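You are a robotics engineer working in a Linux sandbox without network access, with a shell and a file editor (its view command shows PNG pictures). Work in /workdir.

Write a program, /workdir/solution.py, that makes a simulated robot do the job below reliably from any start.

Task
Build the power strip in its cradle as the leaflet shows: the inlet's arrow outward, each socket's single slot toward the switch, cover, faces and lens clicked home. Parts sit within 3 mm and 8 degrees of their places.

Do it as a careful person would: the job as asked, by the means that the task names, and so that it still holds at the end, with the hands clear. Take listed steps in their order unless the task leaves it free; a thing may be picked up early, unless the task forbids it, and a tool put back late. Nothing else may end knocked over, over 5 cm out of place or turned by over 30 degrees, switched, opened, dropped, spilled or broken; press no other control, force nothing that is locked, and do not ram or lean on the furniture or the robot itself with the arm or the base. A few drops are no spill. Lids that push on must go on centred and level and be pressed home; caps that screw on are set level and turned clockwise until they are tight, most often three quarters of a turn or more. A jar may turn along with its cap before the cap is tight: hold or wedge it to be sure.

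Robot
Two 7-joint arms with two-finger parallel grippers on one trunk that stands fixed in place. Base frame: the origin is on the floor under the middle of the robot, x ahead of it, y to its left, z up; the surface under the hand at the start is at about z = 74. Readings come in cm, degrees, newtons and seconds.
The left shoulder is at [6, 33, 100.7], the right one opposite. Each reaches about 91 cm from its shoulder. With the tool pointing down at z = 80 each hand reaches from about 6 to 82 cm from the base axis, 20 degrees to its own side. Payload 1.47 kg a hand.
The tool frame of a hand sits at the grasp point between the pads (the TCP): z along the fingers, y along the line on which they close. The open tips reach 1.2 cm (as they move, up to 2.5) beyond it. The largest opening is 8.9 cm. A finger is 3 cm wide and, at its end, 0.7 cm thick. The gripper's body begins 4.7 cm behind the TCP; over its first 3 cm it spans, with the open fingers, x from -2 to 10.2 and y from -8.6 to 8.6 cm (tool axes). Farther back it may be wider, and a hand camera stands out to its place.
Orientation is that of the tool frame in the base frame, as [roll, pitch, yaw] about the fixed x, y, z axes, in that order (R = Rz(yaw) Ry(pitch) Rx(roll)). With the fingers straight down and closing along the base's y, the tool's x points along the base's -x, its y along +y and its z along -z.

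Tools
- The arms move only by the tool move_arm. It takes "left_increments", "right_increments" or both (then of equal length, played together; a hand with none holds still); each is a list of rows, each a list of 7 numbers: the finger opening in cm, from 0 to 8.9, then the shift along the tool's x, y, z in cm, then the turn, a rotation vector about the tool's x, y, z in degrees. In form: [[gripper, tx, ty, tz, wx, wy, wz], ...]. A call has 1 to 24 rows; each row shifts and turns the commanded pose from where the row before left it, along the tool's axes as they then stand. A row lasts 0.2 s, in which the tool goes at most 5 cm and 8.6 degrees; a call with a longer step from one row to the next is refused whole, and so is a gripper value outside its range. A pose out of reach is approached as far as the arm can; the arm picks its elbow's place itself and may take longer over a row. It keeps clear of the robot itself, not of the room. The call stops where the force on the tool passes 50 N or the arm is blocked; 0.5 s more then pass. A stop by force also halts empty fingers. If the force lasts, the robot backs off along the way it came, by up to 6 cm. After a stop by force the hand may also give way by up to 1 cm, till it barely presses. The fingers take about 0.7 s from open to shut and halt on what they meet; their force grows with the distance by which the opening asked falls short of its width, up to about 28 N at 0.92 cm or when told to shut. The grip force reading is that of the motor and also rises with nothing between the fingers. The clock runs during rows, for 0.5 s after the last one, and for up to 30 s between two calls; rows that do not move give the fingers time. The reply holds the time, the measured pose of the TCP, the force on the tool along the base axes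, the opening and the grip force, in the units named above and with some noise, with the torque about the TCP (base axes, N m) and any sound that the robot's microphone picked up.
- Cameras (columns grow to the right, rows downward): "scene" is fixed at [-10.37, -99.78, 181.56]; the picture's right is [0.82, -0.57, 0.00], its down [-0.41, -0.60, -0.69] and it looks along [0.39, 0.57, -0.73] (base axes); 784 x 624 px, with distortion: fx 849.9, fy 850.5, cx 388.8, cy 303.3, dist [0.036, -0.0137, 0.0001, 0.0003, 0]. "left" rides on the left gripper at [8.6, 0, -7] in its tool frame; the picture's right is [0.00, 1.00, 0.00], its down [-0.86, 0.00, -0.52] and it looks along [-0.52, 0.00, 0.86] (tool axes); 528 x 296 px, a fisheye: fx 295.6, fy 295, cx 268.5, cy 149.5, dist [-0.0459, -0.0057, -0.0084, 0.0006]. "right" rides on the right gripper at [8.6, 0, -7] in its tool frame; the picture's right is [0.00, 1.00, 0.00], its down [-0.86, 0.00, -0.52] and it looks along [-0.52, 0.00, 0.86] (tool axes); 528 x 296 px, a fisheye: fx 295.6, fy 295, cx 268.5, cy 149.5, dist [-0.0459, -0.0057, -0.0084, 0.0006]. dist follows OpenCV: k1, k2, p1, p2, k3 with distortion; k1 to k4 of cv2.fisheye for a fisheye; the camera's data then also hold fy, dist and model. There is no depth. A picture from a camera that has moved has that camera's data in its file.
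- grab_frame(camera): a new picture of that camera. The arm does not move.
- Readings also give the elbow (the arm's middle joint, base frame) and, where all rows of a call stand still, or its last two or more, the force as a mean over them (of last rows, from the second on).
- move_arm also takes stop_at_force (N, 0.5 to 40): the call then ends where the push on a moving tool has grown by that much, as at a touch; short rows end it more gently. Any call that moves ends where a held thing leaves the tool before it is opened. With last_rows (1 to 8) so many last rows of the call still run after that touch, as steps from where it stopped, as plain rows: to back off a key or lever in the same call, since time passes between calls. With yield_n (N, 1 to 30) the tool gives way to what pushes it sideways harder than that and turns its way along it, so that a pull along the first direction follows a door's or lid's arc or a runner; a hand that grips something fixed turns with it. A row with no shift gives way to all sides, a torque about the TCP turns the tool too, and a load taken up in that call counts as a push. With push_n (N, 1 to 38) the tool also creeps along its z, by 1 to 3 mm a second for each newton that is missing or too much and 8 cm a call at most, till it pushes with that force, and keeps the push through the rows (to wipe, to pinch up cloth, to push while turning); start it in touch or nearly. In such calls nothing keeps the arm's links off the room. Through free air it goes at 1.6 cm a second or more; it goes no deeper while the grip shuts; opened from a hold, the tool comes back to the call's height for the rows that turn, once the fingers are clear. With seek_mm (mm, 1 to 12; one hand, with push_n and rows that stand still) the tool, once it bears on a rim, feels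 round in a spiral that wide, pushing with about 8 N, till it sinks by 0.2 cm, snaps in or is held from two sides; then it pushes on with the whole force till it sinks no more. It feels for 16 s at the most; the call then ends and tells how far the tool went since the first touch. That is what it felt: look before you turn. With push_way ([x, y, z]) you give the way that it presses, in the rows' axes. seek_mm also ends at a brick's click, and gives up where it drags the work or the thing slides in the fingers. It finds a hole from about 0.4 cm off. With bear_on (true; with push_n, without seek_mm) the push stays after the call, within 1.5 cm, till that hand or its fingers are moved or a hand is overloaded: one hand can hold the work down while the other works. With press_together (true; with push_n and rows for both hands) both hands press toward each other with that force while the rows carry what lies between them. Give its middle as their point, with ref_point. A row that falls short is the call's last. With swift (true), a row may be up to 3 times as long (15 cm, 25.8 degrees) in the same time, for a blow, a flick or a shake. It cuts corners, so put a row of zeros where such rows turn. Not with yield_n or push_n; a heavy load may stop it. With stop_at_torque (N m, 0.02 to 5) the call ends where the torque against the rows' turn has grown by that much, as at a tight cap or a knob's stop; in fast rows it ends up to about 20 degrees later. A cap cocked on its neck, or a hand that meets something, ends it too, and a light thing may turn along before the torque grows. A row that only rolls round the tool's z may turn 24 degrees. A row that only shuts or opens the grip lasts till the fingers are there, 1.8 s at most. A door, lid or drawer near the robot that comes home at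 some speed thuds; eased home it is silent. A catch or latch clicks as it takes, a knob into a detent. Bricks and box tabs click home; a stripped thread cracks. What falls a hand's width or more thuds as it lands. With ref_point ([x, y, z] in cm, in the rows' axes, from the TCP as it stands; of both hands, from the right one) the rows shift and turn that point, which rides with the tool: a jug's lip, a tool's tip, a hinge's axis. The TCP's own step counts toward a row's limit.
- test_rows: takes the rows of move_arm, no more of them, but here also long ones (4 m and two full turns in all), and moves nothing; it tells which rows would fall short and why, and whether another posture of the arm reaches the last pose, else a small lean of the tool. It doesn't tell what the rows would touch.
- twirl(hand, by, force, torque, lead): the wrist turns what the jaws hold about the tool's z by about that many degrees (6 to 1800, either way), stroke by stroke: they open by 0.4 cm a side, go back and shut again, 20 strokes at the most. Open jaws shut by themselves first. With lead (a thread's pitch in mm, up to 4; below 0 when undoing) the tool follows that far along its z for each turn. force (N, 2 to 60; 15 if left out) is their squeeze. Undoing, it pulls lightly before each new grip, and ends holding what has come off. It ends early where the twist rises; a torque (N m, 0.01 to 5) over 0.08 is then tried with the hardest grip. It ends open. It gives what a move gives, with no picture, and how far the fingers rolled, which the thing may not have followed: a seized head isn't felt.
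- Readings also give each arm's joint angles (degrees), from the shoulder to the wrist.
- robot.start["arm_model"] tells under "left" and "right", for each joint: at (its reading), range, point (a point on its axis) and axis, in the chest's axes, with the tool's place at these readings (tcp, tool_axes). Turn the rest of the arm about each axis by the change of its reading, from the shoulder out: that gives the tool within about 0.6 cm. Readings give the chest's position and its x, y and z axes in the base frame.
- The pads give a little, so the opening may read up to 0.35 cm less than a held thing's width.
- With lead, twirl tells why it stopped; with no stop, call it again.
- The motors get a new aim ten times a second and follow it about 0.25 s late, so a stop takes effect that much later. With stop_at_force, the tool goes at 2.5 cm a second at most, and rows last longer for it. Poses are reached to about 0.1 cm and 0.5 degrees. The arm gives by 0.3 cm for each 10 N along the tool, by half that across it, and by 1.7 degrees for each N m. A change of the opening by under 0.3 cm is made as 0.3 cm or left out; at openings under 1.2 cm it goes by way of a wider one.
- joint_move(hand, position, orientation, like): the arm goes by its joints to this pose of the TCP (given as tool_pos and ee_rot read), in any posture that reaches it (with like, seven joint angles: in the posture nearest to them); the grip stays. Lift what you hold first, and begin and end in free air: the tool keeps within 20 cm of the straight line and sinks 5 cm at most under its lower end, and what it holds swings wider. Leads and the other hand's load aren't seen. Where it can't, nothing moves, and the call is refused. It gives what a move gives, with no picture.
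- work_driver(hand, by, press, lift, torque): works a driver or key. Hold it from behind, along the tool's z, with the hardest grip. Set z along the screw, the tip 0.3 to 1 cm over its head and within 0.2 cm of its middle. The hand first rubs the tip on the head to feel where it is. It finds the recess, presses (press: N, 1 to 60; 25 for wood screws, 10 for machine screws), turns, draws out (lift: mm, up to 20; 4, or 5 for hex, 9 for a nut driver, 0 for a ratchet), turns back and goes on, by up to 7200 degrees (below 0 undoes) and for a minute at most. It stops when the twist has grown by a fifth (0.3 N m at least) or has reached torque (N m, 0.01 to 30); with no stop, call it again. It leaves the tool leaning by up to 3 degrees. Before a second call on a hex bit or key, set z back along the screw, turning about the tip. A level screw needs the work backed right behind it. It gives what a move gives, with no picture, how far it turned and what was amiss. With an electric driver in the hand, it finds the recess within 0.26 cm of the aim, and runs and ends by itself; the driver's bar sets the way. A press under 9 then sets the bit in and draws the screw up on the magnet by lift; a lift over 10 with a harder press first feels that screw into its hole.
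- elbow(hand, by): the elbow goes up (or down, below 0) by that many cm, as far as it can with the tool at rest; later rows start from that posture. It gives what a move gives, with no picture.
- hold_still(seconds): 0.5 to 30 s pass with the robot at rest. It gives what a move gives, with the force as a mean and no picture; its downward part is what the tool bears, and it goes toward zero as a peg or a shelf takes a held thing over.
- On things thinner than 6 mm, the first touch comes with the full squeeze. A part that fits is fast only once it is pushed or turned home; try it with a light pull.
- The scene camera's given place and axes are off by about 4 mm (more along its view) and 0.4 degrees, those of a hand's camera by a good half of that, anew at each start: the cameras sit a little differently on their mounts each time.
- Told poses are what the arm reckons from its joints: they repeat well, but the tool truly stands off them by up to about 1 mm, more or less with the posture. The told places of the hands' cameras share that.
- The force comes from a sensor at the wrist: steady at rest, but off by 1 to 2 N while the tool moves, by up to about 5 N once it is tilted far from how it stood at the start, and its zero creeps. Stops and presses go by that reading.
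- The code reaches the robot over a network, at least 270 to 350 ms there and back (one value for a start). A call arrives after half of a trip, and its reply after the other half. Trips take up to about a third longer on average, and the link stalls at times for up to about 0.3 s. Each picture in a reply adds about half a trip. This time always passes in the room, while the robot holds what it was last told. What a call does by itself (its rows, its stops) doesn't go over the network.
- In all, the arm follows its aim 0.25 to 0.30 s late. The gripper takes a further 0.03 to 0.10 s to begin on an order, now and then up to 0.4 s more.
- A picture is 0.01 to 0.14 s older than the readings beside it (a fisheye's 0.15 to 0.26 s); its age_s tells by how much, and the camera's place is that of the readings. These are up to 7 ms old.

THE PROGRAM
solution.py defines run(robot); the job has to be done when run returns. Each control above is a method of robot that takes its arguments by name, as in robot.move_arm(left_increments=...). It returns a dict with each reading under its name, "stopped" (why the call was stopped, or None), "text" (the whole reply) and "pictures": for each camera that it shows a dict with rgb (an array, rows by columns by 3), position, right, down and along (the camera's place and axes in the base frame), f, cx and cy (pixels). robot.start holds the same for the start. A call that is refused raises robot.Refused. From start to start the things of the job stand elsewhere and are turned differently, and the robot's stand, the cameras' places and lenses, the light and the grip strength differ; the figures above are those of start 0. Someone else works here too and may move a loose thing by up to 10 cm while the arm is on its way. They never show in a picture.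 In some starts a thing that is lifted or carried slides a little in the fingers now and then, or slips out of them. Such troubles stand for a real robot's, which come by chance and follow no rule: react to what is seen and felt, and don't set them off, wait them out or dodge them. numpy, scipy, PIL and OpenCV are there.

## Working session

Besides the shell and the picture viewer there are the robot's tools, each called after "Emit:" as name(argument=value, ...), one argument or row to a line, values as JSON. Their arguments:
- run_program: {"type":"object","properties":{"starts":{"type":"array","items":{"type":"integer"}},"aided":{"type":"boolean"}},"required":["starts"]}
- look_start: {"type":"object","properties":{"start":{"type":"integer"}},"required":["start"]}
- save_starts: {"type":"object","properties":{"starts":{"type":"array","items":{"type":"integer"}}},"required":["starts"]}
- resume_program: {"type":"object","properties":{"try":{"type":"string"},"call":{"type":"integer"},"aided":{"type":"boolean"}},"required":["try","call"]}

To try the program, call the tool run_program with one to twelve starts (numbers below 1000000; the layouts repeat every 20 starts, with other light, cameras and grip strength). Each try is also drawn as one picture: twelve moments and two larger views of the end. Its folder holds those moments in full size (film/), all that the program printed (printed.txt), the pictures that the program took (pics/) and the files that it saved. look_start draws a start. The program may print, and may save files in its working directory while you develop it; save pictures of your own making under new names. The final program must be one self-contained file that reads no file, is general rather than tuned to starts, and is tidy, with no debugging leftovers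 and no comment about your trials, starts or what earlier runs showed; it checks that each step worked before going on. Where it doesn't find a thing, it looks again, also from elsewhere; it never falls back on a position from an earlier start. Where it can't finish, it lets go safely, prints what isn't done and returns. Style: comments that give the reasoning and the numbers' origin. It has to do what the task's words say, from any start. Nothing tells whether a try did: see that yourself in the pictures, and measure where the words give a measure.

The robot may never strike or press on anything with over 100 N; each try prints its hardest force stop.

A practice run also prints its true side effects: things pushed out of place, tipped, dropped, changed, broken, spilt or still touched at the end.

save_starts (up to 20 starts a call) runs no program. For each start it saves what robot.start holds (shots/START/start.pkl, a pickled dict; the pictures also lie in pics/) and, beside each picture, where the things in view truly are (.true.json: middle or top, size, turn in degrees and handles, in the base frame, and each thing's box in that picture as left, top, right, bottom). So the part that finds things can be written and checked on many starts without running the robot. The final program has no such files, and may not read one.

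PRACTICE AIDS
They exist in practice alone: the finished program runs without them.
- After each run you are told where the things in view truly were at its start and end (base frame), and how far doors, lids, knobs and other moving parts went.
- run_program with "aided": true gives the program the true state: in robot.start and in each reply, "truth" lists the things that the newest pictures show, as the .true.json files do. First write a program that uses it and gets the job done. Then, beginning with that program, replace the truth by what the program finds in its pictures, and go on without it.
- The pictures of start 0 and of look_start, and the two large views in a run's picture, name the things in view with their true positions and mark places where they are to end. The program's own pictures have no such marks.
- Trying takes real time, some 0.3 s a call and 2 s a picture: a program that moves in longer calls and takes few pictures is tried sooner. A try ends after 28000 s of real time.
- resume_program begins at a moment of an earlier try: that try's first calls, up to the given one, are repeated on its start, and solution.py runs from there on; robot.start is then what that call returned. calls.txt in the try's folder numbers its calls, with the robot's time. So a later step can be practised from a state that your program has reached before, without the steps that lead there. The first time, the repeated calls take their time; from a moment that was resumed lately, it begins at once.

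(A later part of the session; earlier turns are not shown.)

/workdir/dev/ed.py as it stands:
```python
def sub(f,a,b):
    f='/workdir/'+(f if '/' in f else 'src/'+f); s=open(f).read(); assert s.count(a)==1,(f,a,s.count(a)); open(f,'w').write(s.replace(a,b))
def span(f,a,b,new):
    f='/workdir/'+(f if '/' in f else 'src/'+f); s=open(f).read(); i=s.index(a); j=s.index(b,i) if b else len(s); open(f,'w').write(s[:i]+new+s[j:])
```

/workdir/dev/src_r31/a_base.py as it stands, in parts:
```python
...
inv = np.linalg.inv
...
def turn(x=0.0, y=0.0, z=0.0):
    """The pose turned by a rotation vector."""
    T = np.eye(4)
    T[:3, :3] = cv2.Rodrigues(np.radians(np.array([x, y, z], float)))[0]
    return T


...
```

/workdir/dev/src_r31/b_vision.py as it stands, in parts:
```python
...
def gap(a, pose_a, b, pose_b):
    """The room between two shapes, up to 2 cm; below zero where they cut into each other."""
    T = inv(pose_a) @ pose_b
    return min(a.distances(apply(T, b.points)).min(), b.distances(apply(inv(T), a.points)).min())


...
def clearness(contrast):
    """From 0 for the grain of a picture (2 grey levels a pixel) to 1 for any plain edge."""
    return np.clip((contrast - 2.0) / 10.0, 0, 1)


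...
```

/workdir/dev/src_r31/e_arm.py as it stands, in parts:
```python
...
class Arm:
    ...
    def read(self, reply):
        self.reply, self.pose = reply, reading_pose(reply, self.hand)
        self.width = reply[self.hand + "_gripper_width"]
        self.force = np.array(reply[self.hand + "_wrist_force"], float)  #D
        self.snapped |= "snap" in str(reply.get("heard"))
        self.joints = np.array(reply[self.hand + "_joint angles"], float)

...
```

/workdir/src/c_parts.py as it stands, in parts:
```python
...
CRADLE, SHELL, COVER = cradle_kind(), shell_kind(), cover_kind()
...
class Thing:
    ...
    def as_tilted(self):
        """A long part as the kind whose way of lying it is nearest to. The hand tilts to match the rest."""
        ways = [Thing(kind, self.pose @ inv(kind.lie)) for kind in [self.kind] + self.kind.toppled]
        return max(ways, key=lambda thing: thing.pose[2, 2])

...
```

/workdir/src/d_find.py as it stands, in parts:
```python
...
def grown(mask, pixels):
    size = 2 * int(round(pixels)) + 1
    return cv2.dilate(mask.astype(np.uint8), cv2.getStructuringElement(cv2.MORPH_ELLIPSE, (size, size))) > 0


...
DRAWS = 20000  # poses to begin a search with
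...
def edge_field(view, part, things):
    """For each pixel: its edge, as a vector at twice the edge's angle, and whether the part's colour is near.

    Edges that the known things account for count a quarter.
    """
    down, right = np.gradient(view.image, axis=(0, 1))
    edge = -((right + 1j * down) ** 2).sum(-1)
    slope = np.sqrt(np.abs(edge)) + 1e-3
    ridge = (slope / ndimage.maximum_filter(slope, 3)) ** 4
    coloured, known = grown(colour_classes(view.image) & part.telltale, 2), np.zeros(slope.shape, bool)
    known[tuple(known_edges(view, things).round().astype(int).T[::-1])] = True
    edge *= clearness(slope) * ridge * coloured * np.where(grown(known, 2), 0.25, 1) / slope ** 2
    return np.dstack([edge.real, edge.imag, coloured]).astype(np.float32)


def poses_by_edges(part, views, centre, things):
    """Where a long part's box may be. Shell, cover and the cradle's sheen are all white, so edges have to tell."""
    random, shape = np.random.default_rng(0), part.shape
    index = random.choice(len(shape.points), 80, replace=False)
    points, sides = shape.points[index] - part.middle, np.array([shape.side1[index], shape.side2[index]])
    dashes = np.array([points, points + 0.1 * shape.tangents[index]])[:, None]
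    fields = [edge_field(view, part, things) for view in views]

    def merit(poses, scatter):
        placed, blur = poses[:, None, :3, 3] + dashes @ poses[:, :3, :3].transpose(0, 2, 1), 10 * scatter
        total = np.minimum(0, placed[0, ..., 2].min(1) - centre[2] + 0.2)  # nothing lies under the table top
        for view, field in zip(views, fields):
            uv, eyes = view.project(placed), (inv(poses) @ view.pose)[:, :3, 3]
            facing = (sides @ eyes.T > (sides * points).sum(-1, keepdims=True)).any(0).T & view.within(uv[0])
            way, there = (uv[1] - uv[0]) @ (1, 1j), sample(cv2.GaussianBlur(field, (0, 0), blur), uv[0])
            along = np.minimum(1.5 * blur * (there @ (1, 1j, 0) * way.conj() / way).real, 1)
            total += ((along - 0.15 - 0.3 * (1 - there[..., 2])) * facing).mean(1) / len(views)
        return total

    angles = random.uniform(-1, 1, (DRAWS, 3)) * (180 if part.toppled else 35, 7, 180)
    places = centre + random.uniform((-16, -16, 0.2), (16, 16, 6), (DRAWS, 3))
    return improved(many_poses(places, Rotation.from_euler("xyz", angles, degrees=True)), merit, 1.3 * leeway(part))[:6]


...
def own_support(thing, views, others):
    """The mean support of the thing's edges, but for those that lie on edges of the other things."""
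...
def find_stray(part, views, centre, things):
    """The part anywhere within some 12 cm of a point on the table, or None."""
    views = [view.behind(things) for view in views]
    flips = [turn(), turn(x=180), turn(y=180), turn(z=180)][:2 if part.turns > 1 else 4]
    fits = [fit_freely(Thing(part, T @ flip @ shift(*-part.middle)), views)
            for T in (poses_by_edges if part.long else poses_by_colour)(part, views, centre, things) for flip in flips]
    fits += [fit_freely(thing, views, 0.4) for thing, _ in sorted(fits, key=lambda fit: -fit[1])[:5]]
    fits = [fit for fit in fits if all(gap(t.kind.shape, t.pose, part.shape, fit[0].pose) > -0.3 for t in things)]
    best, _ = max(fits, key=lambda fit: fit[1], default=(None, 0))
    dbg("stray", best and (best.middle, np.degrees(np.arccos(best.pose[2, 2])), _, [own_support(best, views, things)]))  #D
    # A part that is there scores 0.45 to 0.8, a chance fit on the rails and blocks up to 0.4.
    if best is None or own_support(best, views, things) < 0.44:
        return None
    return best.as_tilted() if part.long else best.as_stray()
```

```bash
cd /workdir; cat src/i_job.py; cat dev/hook.py
```

```text
# --------------------------------------------------------------------------------------------------
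# The job
# --------------------------------------------------------------------------------------------------

# The leaflet's steps: what goes where, in the shell's frame.
STEPS = ([(SHELL, shift())]
         + [(RAIL, shift(RAIL_X, s * RAIL_Y, FLOOR)) for s in SIDES]
         + [(INLET, shift(INLET_X, 0, FLOOR)), (SWITCH, shift(SWITCH_X, 0, FLOOR)), (RESISTOR, shift(LAMP_X, 0, 1.15))]
         + [(BLOCK, shift(x, 0, FLOOR)) for x in SOCKETS[::-1]]
         + [(SHUTTER, shift(x, 0, FLOOR + 1.7)) for x in SOCKETS[::-1]]
         + [(COVER, shift(0, 0, RIM))]
         + [(FACE, shift(x, 0, RIM + LID - 0.7)) for x in SOCKETS]
         + [(LENS, shift(LAMP_X, 0, RIM + LID - 0.66))])
CLICKS = (COVER, FACE, LENS)
DROP_IN = (SHELL, RESISTOR)  # these have play in their seats; all others are push fits
FIRM = 33.0  # newtons; leaves room under the 50 N stop for the jolt when a part slides in
HARD = 40.0  # for a catch that has not yet taken: the tightest need about 35
TRIES = 8  # for each step
# Where to try a part that misses its seat (tool's x and y). The pads centre it, so a miss is mostly along them.
NUDGES = 0.1 * np.array([(0, 0), (-1, 0), (1, 0), (0, 0), (0, 1), (0, -1), (-2, 0), (2, 0),
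                         (-1, 1), (-1, -1), (1, 1), (1, -1)])
SOFTNESS = 0.07  # cm that the arm stays behind its aim for each newton


class Job(Planner):
    def __init__(self, robot):
        super().__init__(robot)
        self.refused = robot.Refused
        self.done = 0  # how many of the leaflet's steps
        self.strip = None  # the shell's frame: where it is to go, then where it is
        self.trims = {}  # for each hand and kind of part, the nudge with which the last one went in

    def look_closely(self, plan):
        """From over the thing. Gives it as now seen, or None if it no longer lies like that."""
        arm, old = plan.arm, plan.thing
        kind = old.kind
        self.last_seen[kind.part] = old.middle
        arm.opening = plan.opening
        view = self.look_from(arm, self.raised(arm, old.pose @ plan.grasp, CLEAR + 5 * kind.long))
        self.bench.note(view, old)
        thing = min(self.bench.loose(kind.part), key=lambda t: norm(t.middle - old.middle), default=None)
        if thing is None or thing.kind is not kind or thing.might_be or norm(thing.middle - old.middle) > 2.5:
            return None
        view = view.behind(t for t in self.bench.things if t is not thing)
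        if kind.stray and len(edge_support(view, thing)) < 20:  # hidden from here, but it has been seen from all round
            return thing
        thing.pose = fit_thing(thing, view, 0.4).pose
        dbg_view("close", view, [thing])  #D
        dbg("close", kind.name, thing.middle, heading(thing.pose), edge_support(view, thing).mean())  #D
        if not shows_lengthwise(view, thing):
            self.bench.things.remove(thing)
            return None
        period = 360 / kind.turns  # of the ways round that look alike, the one it was planned with
        thing.pose = thing.pose @ turn(z=period * round(wrap(heading(old.pose) - heading(thing.pose)) / period))
        return thing if abs(wrap(heading(old.pose) - heading(thing.pose))) < 12 else None

    def grasp(self, plan):
        """Shut the fingers on the thing between them."""
        arm, thing = plan.arm, plan.thing
        least = min(plan.width, thing.kind.part.size.min()) if plan.action == "set down" else plan.width
        arm.grip(least - 1.2)
        self.bench.things.remove(thing)
        width = arm.width
        if not least - 0.45 < width < plan.width + 0.25:
            arm.grip(max(plan.opening, width + RELEASE))
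            raise Trouble(f"the fingers shut to {width:.1f} cm on the {thing.kind.name}")
        # The pads square the part up and centre it; along them it stays where it stood.
        x = untwist(inv(arm.pose) @ thing.pose @ plan.grasp)
        arm.load = thing, twist([x[0], 0, x[2], 0, x[4], 0]) @ inv(plan.grasp)
        arm.held_width, arm.snapped = min(width, least), False
        dbg("held", arm.width, x)  #D

    def pick(self, plan):
        arm, thing = plan.arm, plan.thing
        T = thing.pose @ plan.grasp
        if norm((arm.aim - T)[:2, 3]) > 1.0 or norm(untwist(inv(arm.aim) @ T)[3:]) > 4:
            self.travel(arm, T)
        if arm.sink(T, TOUCH) > 0.3:
            raise Trouble(f"the fingers met something beside the {thing.kind.name}")
        view = arm.look().behind(t for t in self.bench.things if t is not thing)
        view.screens += [(hand_shape(round(giver.width, 1)), giver.pose) for giver in self.arms if giver.load]
        if len(edge_support(view, thing)) > 20:  # from so low down a neighbour may hide it
            seen = fit_thing(thing, view, 0.2)
            dbg_view("bottom", view, [seen])  #D
            dbg("bottom", seen.middle - thing.middle, heading(seen.pose) - heading(thing.pose), edge_support(view, seen).mean())  #D
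            if not shows(view, seen) or norm(seen.middle - thing.middle) > 0.8:
                raise Trouble(f"the {thing.kind.name} is not between the fingers")
            thing.pose = seen.pose
        T = thing.pose @ plan.grasp
        if norm((arm.pose - T)[:3, 3]) > 0.2:
            arm.go(between(arm.aim, shift(z=0.3) @ T) + [T])
        if thing.kind.size[2] < 0.6:  # so flat that the fingertips have to be on the table
            arm.sink(T, 3.0, beyond=0.4, step=0.1)
        self.grasp(plan)

    def strip_offset(self, view):
        """How far the strip shows from where it is reckoned to be: the arm's own error, and the shell's play."""
        fixed = self.bench.fixed()
        marks = [t for t in fixed if t.kind is not CRADLE]
        if sum(len(edge_support(view.behind(u for u in fixed if u is not t), t)) for t in marks) < 40:
            marks = fixed
        centre, back = shift(*view.tool[:3, 3]), inv(view.pose)

        def offset(x):
            return centre @ twist([x[0], x[1], 0, 0, 0, x[2]]) @ inv(centre)

        terms = [(view.behind(u for u in fixed if u is not t), t.kind.shape, lambda x, t=t: back @ offset(x) @ t.pose)
                 for t in marks]
        x, fit = fit_edges(terms, [0.1, 0.1, 0.2])
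        dbg("strip", x, fit)  #D
        dbg_terms("strip", view, terms, x)  #D
        return offset(x)

    def sight_load(self, arm, view):
        """Bring up to date where the part is in the fingers. Gives whether it has stayed as it was taken.

        Sizes that are off by a hair make a small part seem nearer or farther, so only what it has moved
        across the line of sight counts.
        """
        thing, held = arm.load
        middle, back = shift(*apply(held, thing.kind.middle) * (0, 0, 1)), inv(view.pose) @ view.tool
        sight = (middle - inv(back))[:3, 3] * (1, 0, 1)
        sight /= norm(sight)

        def moved(x):
            return middle @ twist(x[:6] + x[6] * np.r_[sight, 0, 0, 0]) @ inv(middle) @ held

        small = thing.kind.small
        terms = [(view, thing.kind.shape, lambda x: back @ moved(x))]
        still, fit = fit_edges(terms, [0.06, 0.05, 0.02, 0.2, 0.3, 0.2, 0.15 if small else 0.02], search=False)
        slid, better = fit_edges(terms, [0.3, 0.05, 0.3, 0.2, 3.0, 0.2, 0.02])
        across = np.cross(sight, slid[:3])[1]
        dbg("load", still, fit, slid, better, "across", across)  #D
        dbg_terms("load", view, terms, slid if better > fit + 0.07 else still)  #D
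        if max(fit, better) < 0.3:
            raise Trouble(f"the {thing.kind.name} does not sit right in the fingers")
        stayed = better < fit + 0.07 or (small and abs(across) < 0.08 and abs(slid[4]) < 3)
        arm.load = thing, moved((still if stayed else slid) * (1, 1, 1, 1, 1, 1, 0))
        return stayed

    def sight(self, arm, goal):
        """The tool's pose that brings the part to its goal in the strip.

        One picture shows both the part in the fingers and the strip under it, so most errors cancel.
        """
        view = arm.look()
        self.sight_load(arm, view)
        thing, held = arm.load
        return self.strip_offset(view.behind([Thing(thing.kind, view.tool @ held)])) @ goal @ inv(held)

    def let_go(self, arm):
        arm.load = None
        arm.grip(arm.width + RELEASE)
        arm.rise(4.0)

    def press(self, arm, T, force=FIRM):
        """Push down toward T till the force is reached. Gives how far above T the tool is then."""
        return arm.sink(T, force, beyond=0.5 + force * SOFTNESS, step=0.16)

    def seat(self, arm, T):
        """Set the part down at T, and push it home if it needs that. Gives how far it is still up, 0 if it is in."""
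        kind = arm.load[0].kind
        touched = high = arm.sink(T, TOUCH, beyond=0.8, step=0.3)
        dbg("touch", kind.name, (arm.pose - T)[:3, 3], untwist(arm.pose @ inv(T))[3:], arm.force)  #D
        if kind not in DROP_IN and touched < 1.2:
            T = shift(*(arm.pose - T)[:2, 3]) @ T  # the seat's bevel has led the hand to the middle
            if touched > 0.5:  # on the rim: a harder push would end in a blow when it slides in
                high = self.press(arm, T, FIRM * 0.6)
            if high < 0.5 and not arm.snapped:
                high = self.press(arm, T, FIRM / 2 if kind is RAIL else FIRM)
            dbg("pressed", kind.name, (arm.pose - T)[:3, 3], untwist(arm.pose @ inv(T))[3:], arm.force)  #D
        return high * (not arm.snapped and high > (0.5 if touched - high > 0.2 or kind is RESISTOR else 0.25))

    def inspect(self, arm, thing):
        """The thing in the strip as a picture shows it, and how far its worst corner is from its place."""
        arm.grip(OPEN)
        view = arm.look()
        there = Thing(thing.kind, self.strip_offset(view.behind([thing])) @ thing.pose)
        view = view.behind(self.bench.fixed())
        seen = fit_thing(there, view, 0.06, 0.25)
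        if not shows_lengthwise(view, seen):
            seen = fit_thing(there, view, 0.4, 0.4)
        corners = np.vstack(thing.kind.shape.solids)
        off = norm(apply(seen.pose, corners) - apply(there.pose, corners), axis=1).max()
        dbg("after", untwist(inv(there.pose) @ seen.pose), off, edge_support(view, seen).mean())  #D
        dbg_view("after", view, [seen])  #D
        return (seen, off) if shows_lengthwise(view, seen) else (None, np.inf)

    def press_top(self, arm, thing):
        """Push the part down with the shut fingertips, which stand over it. Gives whether it is home.

        A part that rests on its catches is only 0.15 cm up, so for those the snap is what counts.
        """
        arm.grip(0.0)
        top = thing.pose[2, 3] + thing.kind.shape.high[2]
        T = shift(z=top - lowest(hand_shape(0.0), arm.aim)) @ arm.aim
        high = arm.sink(T, TOUCH, beyond=0.5, step=0.3)
        for force in (HARD, HARD) if thing.kind in CLICKS else (FIRM,):
            if -0.4 < high < 0.8 and not arm.snapped:
                high = self.press(arm, T, force)
        dbg("press_top", high, arm.snapped)  #D
        arm.rise(3.0)
        return arm.snapped and abs(high) < 0.4 if thing.kind in CLICKS else abs(high) < 0.25

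    def bring_home(self, arm, goal):
        """Carry the part to its goal and push it in; where it misses the seat, try a little to the side."""
        kind = arm.load[0].kind
        hover = shift(z=2.0 + (kind is COVER))
        T = goal @ inv(arm.load[1])
        self.travel(arm, T)
        if arm.sink(hover @ T, TOUCH) > 0.4:
            raise Trouble(f"the {kind.name} met something over its place")
        for nudge in self.trims.get((arm.hand, kind.name), 0.0) + NUDGES:
            T = self.sight(arm, goal) @ shift(*nudge)
            if not self.seat(arm, T):
                dbg("seated", kind.name, arm.hand, untwist(shift(*nudge) @ inv(T) @ arm.pose), nudge, wrap(heading(T) - heading(self.strip)))  #D
                self.trims[arm.hand, kind.name] = np.clip(nudge, -0.1, 0.1)
                return
            arm.go(between(arm.aim, hover @ T, 1.0))
        raise Trouble(f"the {kind.name} does not go into its place")

    def insert(self, plan):
        arm, thing = plan.arm, Thing(plan.thing.kind, plan.goal)
        try:
            self.bring_home(arm, plan.goal)
        except Slip as slip:
            # Right over its seat it may have dropped in; a small part that falls far bounces off.
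            off = slip.where - plan.goal[:3, 3]
            if norm(off[:2]) > 1.0 or thing.kind.small and off[2] > 3.0:
                raise
            print(f"Looking in its seat: {slip}")
            dbg("TROUBLE", slip, "over its seat")  #D
            arm.opening = plan.width + RELEASE
            arm.rise(max(0.0, 4.0 - off[2]))
            return self.confirm(arm, thing, pushed=False)
        self.let_go(arm)
        return self.confirm(arm, thing)

    def confirm(self, arm, thing, pushed=True):
        """Check the part that has just left the fingers in its place, and press it if in doubt."""
        kind = thing.kind
        seen, off = self.inspect(arm, thing)
        good = off < 0.35 and (arm.snapped if kind in CLICKS else pushed or kind is SHELL)
        # A push on the switch's top would work its rocker, and one on a part that fell askew would jam it.
        if not good and kind not in DROP_IN + (SWITCH,) and (pushed or off < 0.45):
            good = self.press_top(arm, thing)
        if not good:  # one picture does not tell how a small part lies there, so that is searched for
            self.bench.things += [seen] * bool(seen and kind.long)
            self.last_seen[kind] = thing.middle
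            raise Trouble(f"the {kind.name} is not home")
        if kind is SHELL:
            thing.pose = self.strip = thing.pose @ twist(untwist(inv(thing.pose) @ seen.pose) * (1, 1, 0, 0, 0, 1))
        thing.loose = False
        self.bench.things.append(thing)

    def set_down(self, arm, goal):
        """Lower what the hand holds till it touches the table, and let go."""
        kind = arm.load[0].kind
        T = goal @ inv(arm.load[1])
        self.travel(arm, T)
        high = arm.sink(T, TOUCH, beyond=1.5)
        dbg("set down", kind.name, high, arm.force)  #D
        dbg_view("setdown", arm.look(), [])  #D
        self.let_go(arm)
        self.last_seen[kind.part] = goal[:3, 3]

    def put_aside(self, arm):
        """Set what the hand holds on the nearest free place, with the hand turned as it is."""
        thing, held = arm.load
        for spot, angle in itertools.product(self.free_spots(arm.pose[:2, 3], thing.kind)[:150], (0, 45, -45, 90, -90)):
            goal = turn(z=angle) @ arm.pose @ held
            goal = shift(*spot - (*apply(goal, thing.kind.middle)[:2], lowest(thing.kind.shape, goal))) @ goal
            if (self.bench.clear_for(thing.kind, goal)
                    and self.hand_room(arm, goal @ inv(held), arm.width + RELEASE) > 1.0):
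                return self.set_down(arm, goal)
        raise Trouble(f"there is no room to put the {thing.kind.name} down")
< truncated lines 279-312 >
        if self.working and self.working.load:
            self.put_aside(self.working)
        insertions = self.insertions(part, self.strip @ place)
        for _ in range(12):
            self.resolve_doubts()
            if len(self.bench.all_of(part)) < part.count:
                self.search(part, self.last_seen.get(part, self.strip[:3, 3]))
                continue
            plan = self.plan(part, insertions)
            dbg("PLAN", plan.thing.kind.name, plan.action, plan.arm.hand, plan.thing.middle, "yaw", heading(plan.thing.pose @ plan.grasp), "lean", lean_of(plan.grasp), plan.width, plan.opening, plan.goal[:3, 3])  #D
            thing = self.look_closely(plan)
            plan = thing and self.pick_plan(thing, Ending(*plan[:6]))
            if not plan:
                continue
            self.pick(plan)
            if plan.action in ("insert", "hand over"):
                return self.insert(plan if plan.action == "insert" else self.hand_over(plan, insertions))
            self.set_down(plan.arm, plan.goal)
            if plan.action == "set down" and not thing.kind.stray:
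                self.bench.things.append(Thing(thing.kind, plan.goal, np.inf))  # to be found anew
        raise Trouble(f"the {part.name} could not be fitted")

    def attempt(self, action, *arguments):
        """Try again after a setback, up to TRIES times in all."""
        for left in range(TRIES)[::-1]:
            try:
                return action(*arguments)
            except (Trouble, self.refused, ValueError) as trouble:  # the last: a fit that had nothing to work on
                dbg("TROUBLE", trouble, traceback.format_exc() if isinstance(trouble, ValueError) else "")  #D
                if self.working: dbg_view("trouble", self.working.look(), [])  #D
                if not left:
                    raise Trouble(trouble) from None
                print(f"Trying again: {trouble}")
                if isinstance(trouble, Slip):
                    self.last_seen[trouble.part] = trouble.where
        return None

    def build(self):
        if self.strip is None:  #D
            self.strip = self.attempt(self.take_stock).pose @ shift(z=PLATE)  #D
        #F self.strip = self.attempt(self.take_stock).pose @ shift(z=PLATE)
        while self.done < len(STEPS):
            dbg_state(self)  #D
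            if self.done >= DEV_STEPS: return  #D
            self.bench.upset, self.tried = None, []
            self.attempt(self.fit_part, *STEPS[self.done])
            self.done += 1

    def withdraw(self):
        if self.working and self.working.load:
            self.put_aside(self.working)
        self.park()


def run(robot):
    job = Job(robot)
    for action in (job.build, lambda: job.attempt(job.withdraw)):
        try:
            action()
        except Exception as trouble:  # whatever it was, the hands still let go and get clear
            dbg(traceback.format_exc())  #D
            print(f"Stopped: {trouble}")
    left = collections.Counter(kind.name for kind, _ in STEPS[job.done:])
    print("Not done: " + ", ".join(f"{name} ({n})" for name, n in left.items()) if left else "The strip is built.")


import pickle, time, traceback
np.set_printoptions(precision=2, suppress=True, linewidth=220)
DEV = dict(n=0, t0=time.time(), calls=0, robot=None, log=[])
_print = print
def print(*a, flush=True):
    with open('log.txt', 'a') as f: _print(*a, file=f)
def dbg(*a):
    print('[%d]' % DEV['calls'], *[round(float(x), 2) if isinstance(x, (float, np.floating)) else x for x in a], flush=True)
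def dbg_move(arm, rows, options):
    off = np.r_[(arm.pose - arm.aim)[:3, 3], untwist(arm.pose @ inv(arm.aim))[3:]]
    extra = {k: v for k, v in arm.reply.items() if not k.startswith(('left', 'right', 'chest', 'stopped in')) and k not in ('truth', 'text', 'time_s', 'stopped', 'pictures')}
    print('    .%d' % DEV['calls'], arm.hand[0], len(rows), options or '', arm.pose[:3, 3], 'off', off, 'F', arm.force, 'w', arm.width, 'J', arm.joints[[2, 3, 6]].round(), (arm.reply['stopped'] or '').replace('the force on the tool changed by as much as was asked; the commanded pose now lies on the row\'s line, as far along as the tool got','F'), extra or '', flush=True)
def _draw(view, sets, tag, labels=()):
    k = 2
    im = cv2.resize((255 * (view.rgb / 255.) ** .7).astype(np.uint8), None, fx=k, fy=k, interpolation=cv2.INTER_CUBIC)
    for n, uv in enumerate(sets):
        for u in uv: cv2.circle(im, tuple(int(round(a * 16)) for a in (u + .5) * k - .5), 7, (255, 0, 255) if n == 0 or labels else (0, 255, 0), -1, cv2.LINE_AA, 4)
        if labels and len(uv): cv2.putText(im, labels[n], tuple(int(a) for a in uv.min(0) * k), 0, .45, (255, 255, 0), 1)
    cv2.imwrite('v%03d_%s.jpg' % (DEV['calls'], tag), im[..., ::-1], [cv2.IMWRITE_JPEG_QUALITY, 88])
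def kind_id(k): return k.name if k.part is k else k.part.name if k.stray else '%s %d' % (k.name, k.part.toppled.index(k))
ALL_KINDS = {kind_id(k): k for p in list(globals().values()) if isinstance(p, Kind) for k in [p] + p.toppled}
def _keep(tag, view, things, **more):
    d = {k: v for k, v in view.data.items() if k != 'rgb'}
    d['png'] = cv2.imencode('.png', view.rgb)[1]
    rec = dict(tag=tag, call=DEV['calls'], pic=d, hand=view.arm.hand, lens=view.arm.lens.copy(), mount=view.arm.mount, width=view.arm.width,
               things=[(kind_id(t.kind), t.pose @ (t.kind.lie if t.kind.stray else np.eye(4)), t.loose, t.seen_from) for t in things], truth=DEV.get('truth'), expect=DEV.get('expect'), **more)
    with open('log.pkl', 'ab') as f: pickle.dump(rec, f)
def dbg_view(tag, view, things):
    _draw(view, [seen_edges(view, t.kind.shape, inv(view.pose) @ t.pose)[2] for t in things], tag, [t.kind.name.split()[-1][:5] + kind_id(t.kind)[-1] * (t.kind.part is not t.kind) for t in things])
    _keep(tag, view, things)
def dbg_terms(tag, view, terms, x):
    _draw(view, [seen_edges(v, s, p(x))[2] for v, s, p in terms], tag)
    job = DEV['job']
    _keep(tag, view, job.bench.things, load=view.arm.load and (kind_id(view.arm.load[0].kind), view.arm.load[1]))
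def dbg_find(*a): pass
def dbg_tries(tries, views):
    if len(views) > 1: dbg('IDENTIFY', len(views), ['%s %.0f: %.0f' % (kind_id(t.kind), heading(t.pose), s) for s, t in sorted(tries, key=lambda p: -p[0])[:3]])
def dbg_things(things):
    for t in things: dbg('  thing', t.kind.name, t.middle, heading(t.pose), t.seen_from, t.loose)
class _Robot:
    def __init__(s, r): s._r = r; s.start = r.start; s.Refused = r.Refused
    def __getattr__(s, n):
        f = getattr(s._r, n)
        def g(**k):
            DEV['calls'] += 1
            r = f(**k)
            if 'truth' in r and n == 'grab_frame': DEV['truth'] = r['truth']
            return r
        return g
import io, base64
class _P(pickle.Pickler):
    def persistent_id(s, o):
        if isinstance(o, _Robot): return 'robot'
        if isinstance(o, Kind): return 'kind:' + kind_id(o)
        if o is DEV['robot'].Refused: return 'refused'
        if isinstance(o, type) and o.__module__ == Job.__module__: return 'cls:' + o.__name__
class _U(pickle.Unpickler):
    def persistent_load(s, i):
        if i == 'robot': return DEV['robot']
        if i[:4] == 'cls:': return globals()[i[4:]]
        if i == 'refused': return DEV['robot'].Refused
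        return ALL_KINDS[i[5:]]
def dbg_state(job):
    with open('state%04d.pkl' % DEV['calls'], 'wb') as f: _P(f).dump(job.__dict__)
    dbg('STATE step', job.done, 'time', max(a.reply['time_s'] for a in job.arms))
RESUME = None
_run = run
_init = Job.__init__
def _init2(self, robot):
    DEV['job'] = self; DEV['robot'] = robot
    if RESUME:
        import zlib
        self.__dict__.update(_U(io.BytesIO(zlib.decompress(base64.b64decode(RESUME[1])))).load()); DEV['calls'] = RESUME[0]
    else: _init(self, robot)
Job.__init__ = _init2
def run(robot):
    try: _run(_Robot(robot))
    except Exception: print(traceback.format_exc())
    _print('real', round(time.time() - DEV['t0']), 'cpu', round(time.process_time()), 'steps', DEV['job'].done, [l.strip()[:70] for l in open('log.txt') if 'TROUBLE' in l or 'Not done' in l or 'Error' in l][:0])

# ---- test of righting: lay parts over on purpose before their step
DEV_TOPPLE = ()
_fit = Job.fit_part
def _lay(job, thing, angle):
    k = copy.copy(thing.kind); k.grips = [(angle, k.size[1 - angle // 90 % 2], max(.25, k.size[2] - 2), 0)]
    E = job.tippings(k)
    for _ in range(4):
        p = job.direct_plan(thing, E) or job.relay_plan(thing, E)
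        thing = job.look_closely(p); p = job.pick_plan(thing, Ending(*p[:6]))
        job.pick(p); job.set_down(p.arm, p.goal)
        if p.action == 'tip': return p.goal
        thing = Thing(thing.kind, p.goal); job.bench.things.append(thing)
def _verdict(job, part):
    if DEV.get('expect') is not None:
        E = DEV['expect']; t = min(job.bench.loose(part), key=lambda t: norm(t.middle - E[:3, 3])); P = t.pose @ t.kind.lie
        err = min(norm(untwist(inv(P) @ E @ turn(z=360 * i / part.turns))[3:]) for i in range(part.turns))
        dbg('VERDICT', part.name, kind_id(t.kind), 'RIGHT' if err < 35 else 'WRONG', round(err), [(u['centre'], u['yaw'], u['tilt']) for u in DEV.get('truth') or [] if norm(np.array(u['centre']) - t.middle) < 1.5])
_set = Job.set_down
def _set2(job, arm, goal):
    DEV['expect'] = goal @ arm.load[0].kind.lie; _set(job, arm, goal)
Job.set_down = _set2
def _drop_rail(job, n):
    p = job.plan(RAIL, job.insertions(RAIL, job.strip @ STEPS[1][1])); thing = job.look_closely(p); p = job.pick_plan(thing, Ending(*p[:6])); job.pick(p); arm = p.arm
    for spot in job.free_spots(np.array([42., -20.]), RAIL):
        goal = shift(*spot) @ turn(z=heading(thing.pose) + n % 5 * 20)
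        if job.bench.clear_for(RAIL, goal) and job.hand_room(arm, goal @ p.grasp, 5) > 1: break
    job.travel(arm, goal @ p.grasp); arm.go(between(arm.aim, shift(z=3) @ goal @ p.grasp @ turn(x=15 * (n % 2 * 2 - 1)))); arm.load = None; arm.grip(5); arm.go(between(arm.aim, shift(z=7) @ goal @ p.grasp)); job.last_seen[RAIL] = goal[:3, 3]
def _stock(job, part):
    job.resolve_doubts()
    while len(job.bench.all_of(part)) < part.count: job.search(part, job.last_seen[part])
    _verdict(job, part)
def _fit2(job, part, place):
    n = DEV.setdefault('seed', int(abs(job.strip[0, 3]) * 100)) + job.done
    if job.done in DEV_TOPPLE and (part.toppled) and DEV.get('toppled') != job.done:
        DEV['toppled'] = job.done
        try:
            if part is RAIL: _drop_rail(job, n)
            else:
                things = sorted(job.bench.loose(part), key=lambda t: -norm(t.middle[:2] - MIDDLE)); _lay(job, things[0], n % 4 * 90 * (part is not LENS)); _stock(job, part)
                t = [t for t in job.bench.loose(part) if t.kind is not part]
                if t and (n % 3 == 2 or part in (FACE, LENS) and n % 2) and part is not SWITCH: _lay(job, t[0], 180); _stock(job, part)
                for _ in range(8):
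                    if all(t.kind is part for t in job.bench.loose(part)): break
                    p = job.plan(part, []); dbg('PLAN', kind_id(p.thing.kind), p.action, p.arm.hand, p.thing.middle); t = job.look_closely(p); p = t and job.pick_plan(t, Ending(*p[:6]))
                    if p:
                        job.pick(p); job.set_down(p.arm, p.goal)
                        if p.action == 'set down': job.bench.things.append(Thing(t.kind, p.goal))
                    _stock(job, part)
        except Exception:
            print('DEV', traceback.format_exc())
            if job.working.load: job.put_aside(job.working)
    DEV['expect'] = None
    if DEV_NOFIT and job.done > 2: return
    return _fit(job, part, place)
DEV_NOFIT = False
Job.fit_part = _fit2

# ---- simulated slips: open the fingers late in the carry
DEV_DROP = None   # function (seed, step) -> rows before the end, or None
DEV_RECORD = False
_play = Arm.play
_insert = Job.insert
def _insert2(job, plan):
    seed = DEV.setdefault('seed', int(abs(job.strip[0, 3]) * 1000 + abs(job.strip[1, 3]) * 1000))
    DEV['drop'] = None
    if DEV_DROP and DEV.get('dropped') != job.done:
        DEV['drop'] = DEV_DROP(np.random.default_rng([seed, job.done]), job.done, seed); DEV['dropped'] = job.done; DEV['goal'] = plan.goal
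    return _insert(job, plan)
Job.insert = _insert2
def _play2(arm, poses, **options):
    k = DEV.get('drop')
    if k is None or k < 0 or not arm.load or options or norm((poses[-1] @ arm.load[1] - DEV['goal'])[:2, 3]) > .5: return _play(arm, poses, **options)
    DEV['drop'] = None
    if len(poses) > 24: _play(arm, poses[:-12]); poses = poses[-12:]
    steps = [untwist(inv(a) @ b) for a, b in zip([arm.aim] + poses, poses)]
    wide = arm.width + 1.0
    rows = [[float(v) for v in (arm.opening if i < len(steps) - 1 - k else wide, *s)] for i, s in enumerate(steps)]
    arm.read(arm.robot.move_arm(**{arm.hand + '_increments': rows})); arm.aim = arm.pose; arm.opening = wide
    (thing, held), arm.load = arm.load, None
    dbg('DROPPED', thing.kind.name, k, (arm.pose @ held)[:3, 3]); DEV['lost'] = thing.kind.part, (arm.pose @ held)[:3, 3]
    raise Slip(thing.kind, (arm.pose @ held)[:3, 3])
Arm.play = _play2
_seat = Job.seat
def _seat2(job, arm, T):
    if DEV.get('drop') is not None and DEV['drop'] < 0:
        DEV['drop'] = None
        (thing, held), arm.load = arm.load, None
        arm.grip(arm.width + 1.0)
        dbg('DROPPED', thing.kind.name, -1, (arm.pose @ held)[:3, 3]); DEV['lost'] = thing.kind.part, (arm.pose @ held)[:3, 3]
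        raise Slip(thing.kind, (arm.pose @ held)[:3, 3])
    return _seat(job, arm, T)
Job.seat = _seat2
_look_at = Hands.look_at
class _Lost(BaseException): pass
_search = Hands.search
def _search2(job, kind, near):
    DEV['looks'] = 0
    try: return _search(job, kind, near)
    finally: DEV['looks'] = None
def _look_at2(job, point, distance, yaws, leans):
    if DEV_RECORD and DEV.get('looks') is not None and distance >= 30:
        DEV['looks'] += 1
        if DEV['looks'] > 3 and DEV.get('lost'):
            kind, where = DEV['lost']; p = np.array([where[0], where[1], job.bench.level + 2]); dbg_state(job)
            for d, yaw, leans in [(26 + 10 * kind.long, 180, (DOWN, 15)), (26 + 10 * kind.long, 90, (DOWN, 15))] + [(20 + 10 * kind.long, y, (5, 20)) for y in (45, 135, 225, 315)]:
                v = _look_at(job, p, d, [yaw], leans)
                if v: _keep('stray', v, job.bench.things, kind=kind.name, where=where); _draw(v, [], 'stray')
            dbg('LOST', kind.name, where, [(u['name'], u['centre'], u['yaw'], u['tilt']) for u in DEV.get('truth') or [] if u.get('tilt', 0) > 3])
            raise _Lost()
    return _look_at(job, point, distance, yaws, leans)
Hands.search = _search2; Hands.look_at = _look_at2
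_run2 = run
def run(robot):
    try: _run2(robot)
    except _Lost: _print('LOST', DEV['job'].done, DEV['lost'][0].name, [l.split('DROPPED ')[1][:16] for l in open('log.txt') if 'DROPPED' in l])
```

```bash
cd /workdir; sed -n 276,316p src/i_job.py; cat dev/w3.py; cat dev/w1.py; cat dev/lib.py
```

```text
                    and self.hand_room(arm, goal @ inv(held), arm.width + RELEASE) > 1.0):
                return self.set_down(arm, goal)
        raise Trouble(f"there is no room to put the {thing.kind.name} down")

    def hand_over(self, plan, insertions):
        """Roll the flat rail on edge in the air and pass it to the other hand. Gives that hand's plan."""
        giver = plan.arm
        rolled = plan.goal @ plan.grasp
        level = rolled @ turn(x=90 * giver.side)
        onward = self.taker(plan, plan.goal @ plan.thing.kind.lie, insertions)
        self.travel(giver, level)
        try:
            giver.go(between(giver.aim, rolled))
            onward.thing.pose = giver.pose @ giver.load[1] @ inv(plan.goal) @ onward.thing.pose
            self.working, onward.arm.opening = onward.arm, onward.opening
            self.travel(onward.arm, shift(z=CLEAR) @ onward.thing.pose @ onward.grasp)
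            self.bench.things.append(onward.thing)
            self.pick(onward)
            giver.load = None
            giver.grip(giver.width + 1.5)
        finally:
            self.bench.things = [t for t in self.bench.things if t is not onward.thing]
            if onward.arm.load:  # draw the open fingers off the rail, till there is room to roll back
                away = shift(*-15 * rolled[:3, 2])
                giver.go(between(giver.aim, away @ rolled) + between(away @ rolled, away @ level))
                self.working = giver
                self.park()
                self.working = onward.arm
            else:
                if self.working is onward.arm:
                    self.park()
                self.working = giver
                giver.go(between(giver.aim, level))
        return onward

    def fit_part(self, part, place):
        """One step of the leaflet, from wherever an earlier attempt has left off."""
        if self.working and self.working.load:
            self.put_aside(self.working)
        insertions = self.insertions(part, self.strip @ place)
        for _ in range(12):
exec(open('/workdir/dev/lib.py').read())
import re, os, multiprocessing as mp, warnings
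warnings.simplefilter('ignore'); exec(os.environ.get('X',''))
MSG=[]
def dbg(*a): MSG.append(a)
CASES=[c for f in sorted(glob.glob('/workdir/dev/long*.pkl')) for c in pickle.load(open(f,'rb')) if re.search(sys.argv[1] if sys.argv[1:] else '',c['id']+c['part'])]
_ff=fit_freely; ALL=[]
def fit_freely(*a): r=_ff(*a); ALL.append(r); return r
def desc(t,c): T=t.pose@t.kind.lie; return 'err %s yaw %.0f tilt %.0f'%((t.middle-c['truth'][0]).round(1) if c['truth'] else t.middle,np.degrees(np.arctan2(T[1,0],T[0,0])),np.degrees(np.arccos(T[2,2])))
def one(i):
    c=CASES[i]; t0=time.process_time(); part=KINDS[c['part']]; things=things_of(c); ALL.clear()
    V=[view_of(r) for r in c['views']]; t=find_stray(part,V,c['centre'],things); m=MSG[-1][1]
    A=sorted(ALL,key=lambda f:-f[1]); o=[f for f in A if norm(f[0].middle-A[0][0].middle)>.7 or abs(f[0].pose[:3,2]@A[0][0].pose[:3,2]-1)>.2 or part.turns==1 and f[0].pose[:3,0]@A[0][0].pose[:3,0]<0]
    if os.environ.get('DRAW'): sheet([draw(v,[t or A[0][0]],1.5) for v in V],2)
    return '%s %s %s | %s %s sc %.0f own %.2f | next %s %.0fs'%(c['id'],c['part'],c['truth'] and c['truth'][1:],t and kind_id(t.kind)[-7:],desc(t or A[0][0],c),A[0][1],m[3][0] if m else -1,o and '%.0f %s'%(o[0][1],desc(o[0][0],c)),time.process_time()-t0)
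if __name__=='__main__':
    cv2.setNumThreads(1)
    with mp.Pool(2) as p:
        for m in p.imap(one,range(len(CASES))): print(m,flush=True)
# gather the long-stray cases
exec(open('/workdir/dev/lib.py').read())
import os
cases=pickle.load(open('/workdir/dev/long.pkl','rb')) if os.path.exists('/workdir/dev/long.pkl') else []
for run in map(int,sys.argv[1:]):
  for d in sorted(glob.glob('/workdir/runs/%03d_start*/log.pkl'%run)):
    s=int(d.split('start')[1].split('/')[0]); R=records((run,s))
    groups=[]
    for i,r in enumerate(R):
        if r['tag']=='stray':
            if not groups or groups[-1][-1][0]!=i-1 or (len(groups[-1])>=6 and 'kind' in r) or ('kind' not in r and r['call']!=groups[-1][-1][1]['call']): groups.append([])
            groups[-1].append((i,r))
    for g in groups:
        V=[r for _,r in g]; cid='%d:%d:%d'%(run,s,V[0]['call']); part=V[0].get('kind') or V[0].get('part')
        if part not in ('rail','shell','cover') or any(c['id']==cid for c in cases): continue
        name={'rail':'contact rail','shell':'lower shell','cover':'strip cover'}[part]
        tr=[(np.array(u['centre']),u['yaw'],u['tilt']) for r in V for u in r['truth'] or [] if u['name']==name]
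        things=[t for t in V[0]['things'] if not (t[2] and t[0].replace('toppled ','').startswith(part) and (part!='rail' or abs(t[1][2,3]-74.4)>.15 or t[1][2,2]<.99 or 'toppled' in t[0]))]
        known=[apply(p,KINDS[n].middle) for n,p,_,_ in things if n==part]
        tr=[t for t in tr if all(norm(t[0]-k)>.6 for k in known)]
        cases.append(dict(id=cid,part=part,views=V,things=things,truth=tr and tr[0],centre=np.r_[V[0]['where'][:2],74.]))
        print(cid,part,len(V),cases[-1]['truth'])
pickle.dump(cases,open('/workdir/dev/long.pkl','wb'))
import pickle,json,sys,glob,time
for f in sorted(glob.glob('/workdir/src/*.py')): exec(compile(open(f).read(),f,'exec'))
np.set_printoptions(precision=2,suppress=True,linewidth=200)
NAMES={'lower shell':SHELL,'strip cover':COVER,'contact rail':RAIL,'mains inlet':INLET,'rocker switch':SWITCH,'sleeved resistor':RESISTOR,'contact block':BLOCK,'safety shutter':SHUTTER,'socket face':FACE}
class FakeArm:
    def __init__(s,st,h):
        s.lens=np.zeros(6); s.width=8.9; p=st['pictures'][h]
        T=shift(*st[h+'_tool_pos']); T[:3,:3]=Rotation.from_euler('xyz',st[h+'_ee_rot'],degrees=True).as_matrix()
        C=shift(*p['position']); C[:3,:3]=Rotation.from_matrix(np.array([p['right'],p['down'],p['along']]).T).as_matrix()
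        s.mount=inv(T)@C
def draw(v,things,scale=2,gam=.8,label=True):
    im=cv2.resize((255*(v.rgb/255.)**gam).astype(np.uint8),None,fx=scale,fy=scale,interpolation=cv2.INTER_CUBIC)
    for t in things:
        idx,_,uv,n=seen_edges(v,t.kind.shape,inv(v.pose)@t.pose)
        for u in uv: cv2.circle(im,tuple(int(round(a*16)) for a in (u+.5)*scale-.5),8,(255,0,255),-1,cv2.LINE_AA,4)
        if label and len(uv): cv2.putText(im,t.kind.name.split()[-1][:5],tuple(int(a) for a in uv.min(0)*scale),0,.45,(255,255,0),1)
    return im
def sheet(ims,cols,fn='/tmp/a.png'):
    ims=list(ims)+[ims[0]*0]*(-len(ims)%cols)
    cv2.imwrite(fn,np.vstack([np.hstack(ims[i:i+cols]) for i in range(0,len(ims),cols)])[...,::-1])
PAL=np.zeros((65,3),np.uint8); PAL[[1,2,4,8,16,32,64]]=[(40,80,160),(220,220,220),(60,60,60),(255,0,0),(230,180,0),(0,220,0),(160,0,160)]
def dbg(*a): print(*[round(float(x), 2) if isinstance(x, (float, np.floating)) else x for x in a])
def dbg_view(*a): pass
def dbg_terms(*a): pass
def dbg_things(*a): pass
def dbg_state(*a): pass
def kind_id(k): return k.name if k.part is k else k.part.name if k.stray else '%s %d' % (k.name, k.part.toppled.index(k))
KINDS={kind_id(k): k for p in list(globals().values()) if isinstance(p, Kind) for k in [p] + p.toppled}
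class A0: pass
def records(run):
    d=glob.glob('/workdir/runs/%03d_*'%run)[0]; out=[]
    with open(d+'/log.pkl','rb') as f:
        while True:
            try: out.append(pickle.load(f))
            except EOFError: return out
def view_of(r,arm=None):
    if arm is None: arm=A0(); arm.lens=r['lens']
    arm.mount=r['mount']; arm.width=r['width']; arm.hand=r['hand']
    return View({**r['pic'],'rgb':cv2.imdecode(r['pic']['png'],1)},arm)
def things_of(r):
    out=[]
    for n,p,l,sf in r['things']: t=Thing(KINDS[n],p,sf); t.loose=l; out.append(t)
    return out
class _U(pickle.Unpickler):
    def persistent_load(s,i):
        if i in ('robot','refused'): return None
        if i[:4]=='cls:': return globals()[i[4:]]
        return KINDS[i[5:]]
def rundir(run): return glob.glob('/workdir/runs/%03d_*'%run if isinstance(run,int) else '/workdir/runs/%03d_start%d'%run)[0]
def state(run,k=0):
    fs=sorted(glob.glob(rundir(run)+'/state*.pkl')); j=Job.__new__(Job); j.__dict__.update(_U(open(fs[k],'rb')).load()); j.bench.upset=None; j.trims={}; j.tried=[]; [setattr(t,'might_be',None) for t in j.bench.things]; return j
def records(run):
    out=[]
    with open(rundir(run)+'/log.pkl','rb') as f:
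        while True:
            try: out.append(pickle.load(f))
            except EOFError: return out
def dbg_find(*a): pass
def rs(s): return tuple(map(int,s.split(':'))) if ':' in s else int(s)
def dbg_tries(*a): pass
```

```bash
cd /workdir; cat > /tmp/e1.py <<'EOF'
exec(open('/workdir/dev/ed.py').read())
sub('c_parts.py','''        ways = [Thing(kind, self.pose @ inv(kind.lie)) for kind in [self.kind] + self.kind.toppled]
''','''        ways = [Thing(kind, self.pose @ turn(z=180 * i) @ inv(kind.lie))
                for kind in [self.kind] + self.kind.toppled for i in range(self.kind.turns)]
''')
sub('d_find.py','''    edge *= clearness(slope) * ridge * coloured * np.where(grown(known, 2), 0.25, 1) / slope ** 2
''','''    shading = ndimage.grey_opening(slope, 6)
    edge *= clearness(slope - shading) * ridge * coloured * np.where(grown(known, 2), 0.25, 1) / slope ** 2
''')
sub('d_find.py','''    angles = random.uniform(-1, 1, (DRAWS, 3)) * (180 if part.toppled else 35, 7, 180)
    places = centre + random.uniform((-16, -16, 0.2), (16, 16, 6), (DRAWS, 3))
''','''    angles = random.uniform(-1, 1, (DRAWS, 3)) * (180 if part.toppled else 35, 6, 180)
    places = centre + np.c_[random.normal(0, 7, (DRAWS, 2)), part.size.min() / 2 + random.exponential(1.5, DRAWS)]
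''')
sub('d_find.py','''    fits = [fit for fit in fits if all(gap(t.kind.shape, t.pose, part.shape, fit[0].pose) > -0.3 for t in things)]
''','''    if part is not COVER:  # which is hollow
        fits = [fit for fit in fits if all(gap(t.kind.shape, t.pose, part.shape, fit[0].pose) > -0.3 for t in things)]
''')
sub('d_find.py','''    # A part that is there scores 0.45 to 0.8, a chance fit on the rails and blocks up to 0.4.
    if best is None or own_support(best, views, things) < 0.44:
''','''    # A part that is there scores 0.45 to 0.8 (a long one about 0.7), a chance fit up to 0.4 (0.46).
    if best is None or own_support(best, views, things) < (0.52 if part.long else 0.44):
''')
EOF
python3 /tmp/e1.py; OMP_NUM_THREADS=1 python3 dev/w3.py
```

```text
32:1:144 rail (-89.0, 0) | rail err [-0.1  0.  -0. ] yaw -89 tilt 5 sc 676 own 0.70 | next 591 err [-0.  -1.2 -0. ] yaw -89 tilt 5 19s
32:10:435 cover (-88.0, 170) | cover 2 err [-0.  -0.   0.1] yaw 92 tilt 172 sc 1320 own 0.71 | next 1319 err [-0.  -0.   0.1] yaw -88 tilt 172 33s
32:4:333 cover (-85.0, 32) | cover err [-0.   0.1  0. ] yaw -85 tilt 31 sc 1716 own 0.85 | next 1278 err [-0.   0.1  0. ] yaw 95 tilt 31 30s
32:5:202 rail (76.0, 88) |  rail 0 err [-2.7 15.7 -0.9] yaw 97 tilt 83 sc 447 own 0.78 | next 394 err [-2.7 15.7 -0.9] yaw -83 tilt 97 17s
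32:6:98 rail (-94.0, 4) | rail err [-0.  0. -0.] yaw -94 tilt 5 sc 687 own 0.69 | next 586 err [ 0.  0. -0.] yaw 86 tilt 174 21s
32:8:320 cover (-90.0, 180) | cover 2 err [0.  0.  0.2] yaw -90 tilt 179 sc 1288 own 0.72 | next 1287 err [ 0.  -0.   0.2] yaw 90 tilt 179 30s
```

```bash
cd /workdir; DRAW=1 OMP_NUM_THREADS=1 python3 dev/w3.py 32:5; grep -n "DROPPED\|TROUBLE\|LOST\|PLAN\|strip \|after\|press_top" runs/032_start5/log.txt | cut -c1-200 | head -40
```

```text
32:5:202 rail (76.0, 88) |  rail 0 err [-2.7 15.7 -0.9] yaw 97 tilt 83 sc 447 own 0.78 | next 394 err [-2.7 15.7 -0.9] yaw -83 tilt 97 17s
87:[75] PLAN shell insert right [29.78 -7.01 74.98] yaw -92.08 lean -0.0 5.6 7.4 [41.77 -3.32 74.8 ]
99:[85] strip [ 0.03  0.   -0.04] 0.99
106:[90] strip [-0.01  0.   -0.05] 0.96
107:[90] after [-0.06 -0.01  0.02 -0.    0.16  0.17] 0.11 0.79
109:[90] PLAN rail insert right [ 42.87 -41.44  75.3 ] yaw 168.09 lean -0.0 0.4 2.2 [39.88 -8.28 75.1 ]
118:[98] DROPPED rail 3 [39.8  -8.24 81.04]
120:[98] TROUBLE the rail slipped out of the fingers over its seat
123:[101] strip [ 0.05 -0.05 -0.13] 0.75
124:[101] after [ 1.42 -0.36  0.18  0.09 -0.39  0.04] 1.49 0.58
125:[101] TROUBLE the rail is not home 
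127:[102] PLAN rail insert right [39.56 -9.75 76.13] yaw -89.84 lean -0.0 0.4 2.2 [39.88 -8.28 75.1 ]
138:[111] strip [-0.01  0.01 -0.12] 0.22
145:[115] strip [0.05 0.11 0.01] 0.24
152:[119] strip [ 0.09  0.05 -0.44] 0.31
159:[123] strip [0.02 0.03 0.04] 0.24
166:[127] strip [ 0.04  0.02 -0.07] 0.26
173:[131] strip [ 0.12  0.01 -0.1 ] 0.24
180:[135] strip [-0.08  0.1   0.01] 0.24
187:[139] strip [ 0.15 -0.02 -0.12] 0.25
194:[142] TROUBLE the rail slipped out of the fingers over its seat
197:[145] strip [ 0.01  0.01 -0.08] 0.23
198:[145] after [ 1.47  0.07 -0.12  0.07  1.49 -0.46] 1.56 0.6
199:[145] TROUBLE the rail is not home 
201:[146] PLAN rail insert right [ 42.13 -45.16  75.3 ] yaw 168.08 lean 8.0 0.4 2.2 [39.88 -8.28 75.1 ]
214:[157] strip [-0.13  0.06 -0.1 ] 0.26
221:[161] strip [ 0.12 -0.06 -0.04] 0.29
226:[164] strip [ 0.3  -0.02 -0.13] 0.28
233:[168] strip [-0.01  0.04 -0.05] 0.17
242:[174] strip [-0.02 -0.01 -0.07] 0.18
243:[174] after [-0.27 -0.09 -0.29  0.01 -0.02  0.2 ] 0.42 0.9
246:    .177 r 16 {'stop_at_force': 33.0} [39.59 -6.19 77.83] off [-0.2  -0.07  1.2  -0.39  0.1  -0.01] F [ 1.1 -0.3  1.2] w 0.0 J [ -0. 141. -66.] stopped in row 10 (right hand): the force on the too
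247:[177] press_top -1.61 False
249:[178] TROUBLE the rail is not home 
251:[179] PLAN rail insert right [39.77 -8.02 75.67] yaw 90.39 lean -0.0 0.4 2.2 [39.88 -8.28 75.1 ]
255:[182] TROUBLE no hand can get at the rail 
280:[218] LOST rail [39.8  -8.24 81.04] [('contact rail', [41.7, -23.7, 75.8], 76.0, 88), ('contact rail', [39.0, -8.1, 75.0], 97.0, 90)]
```

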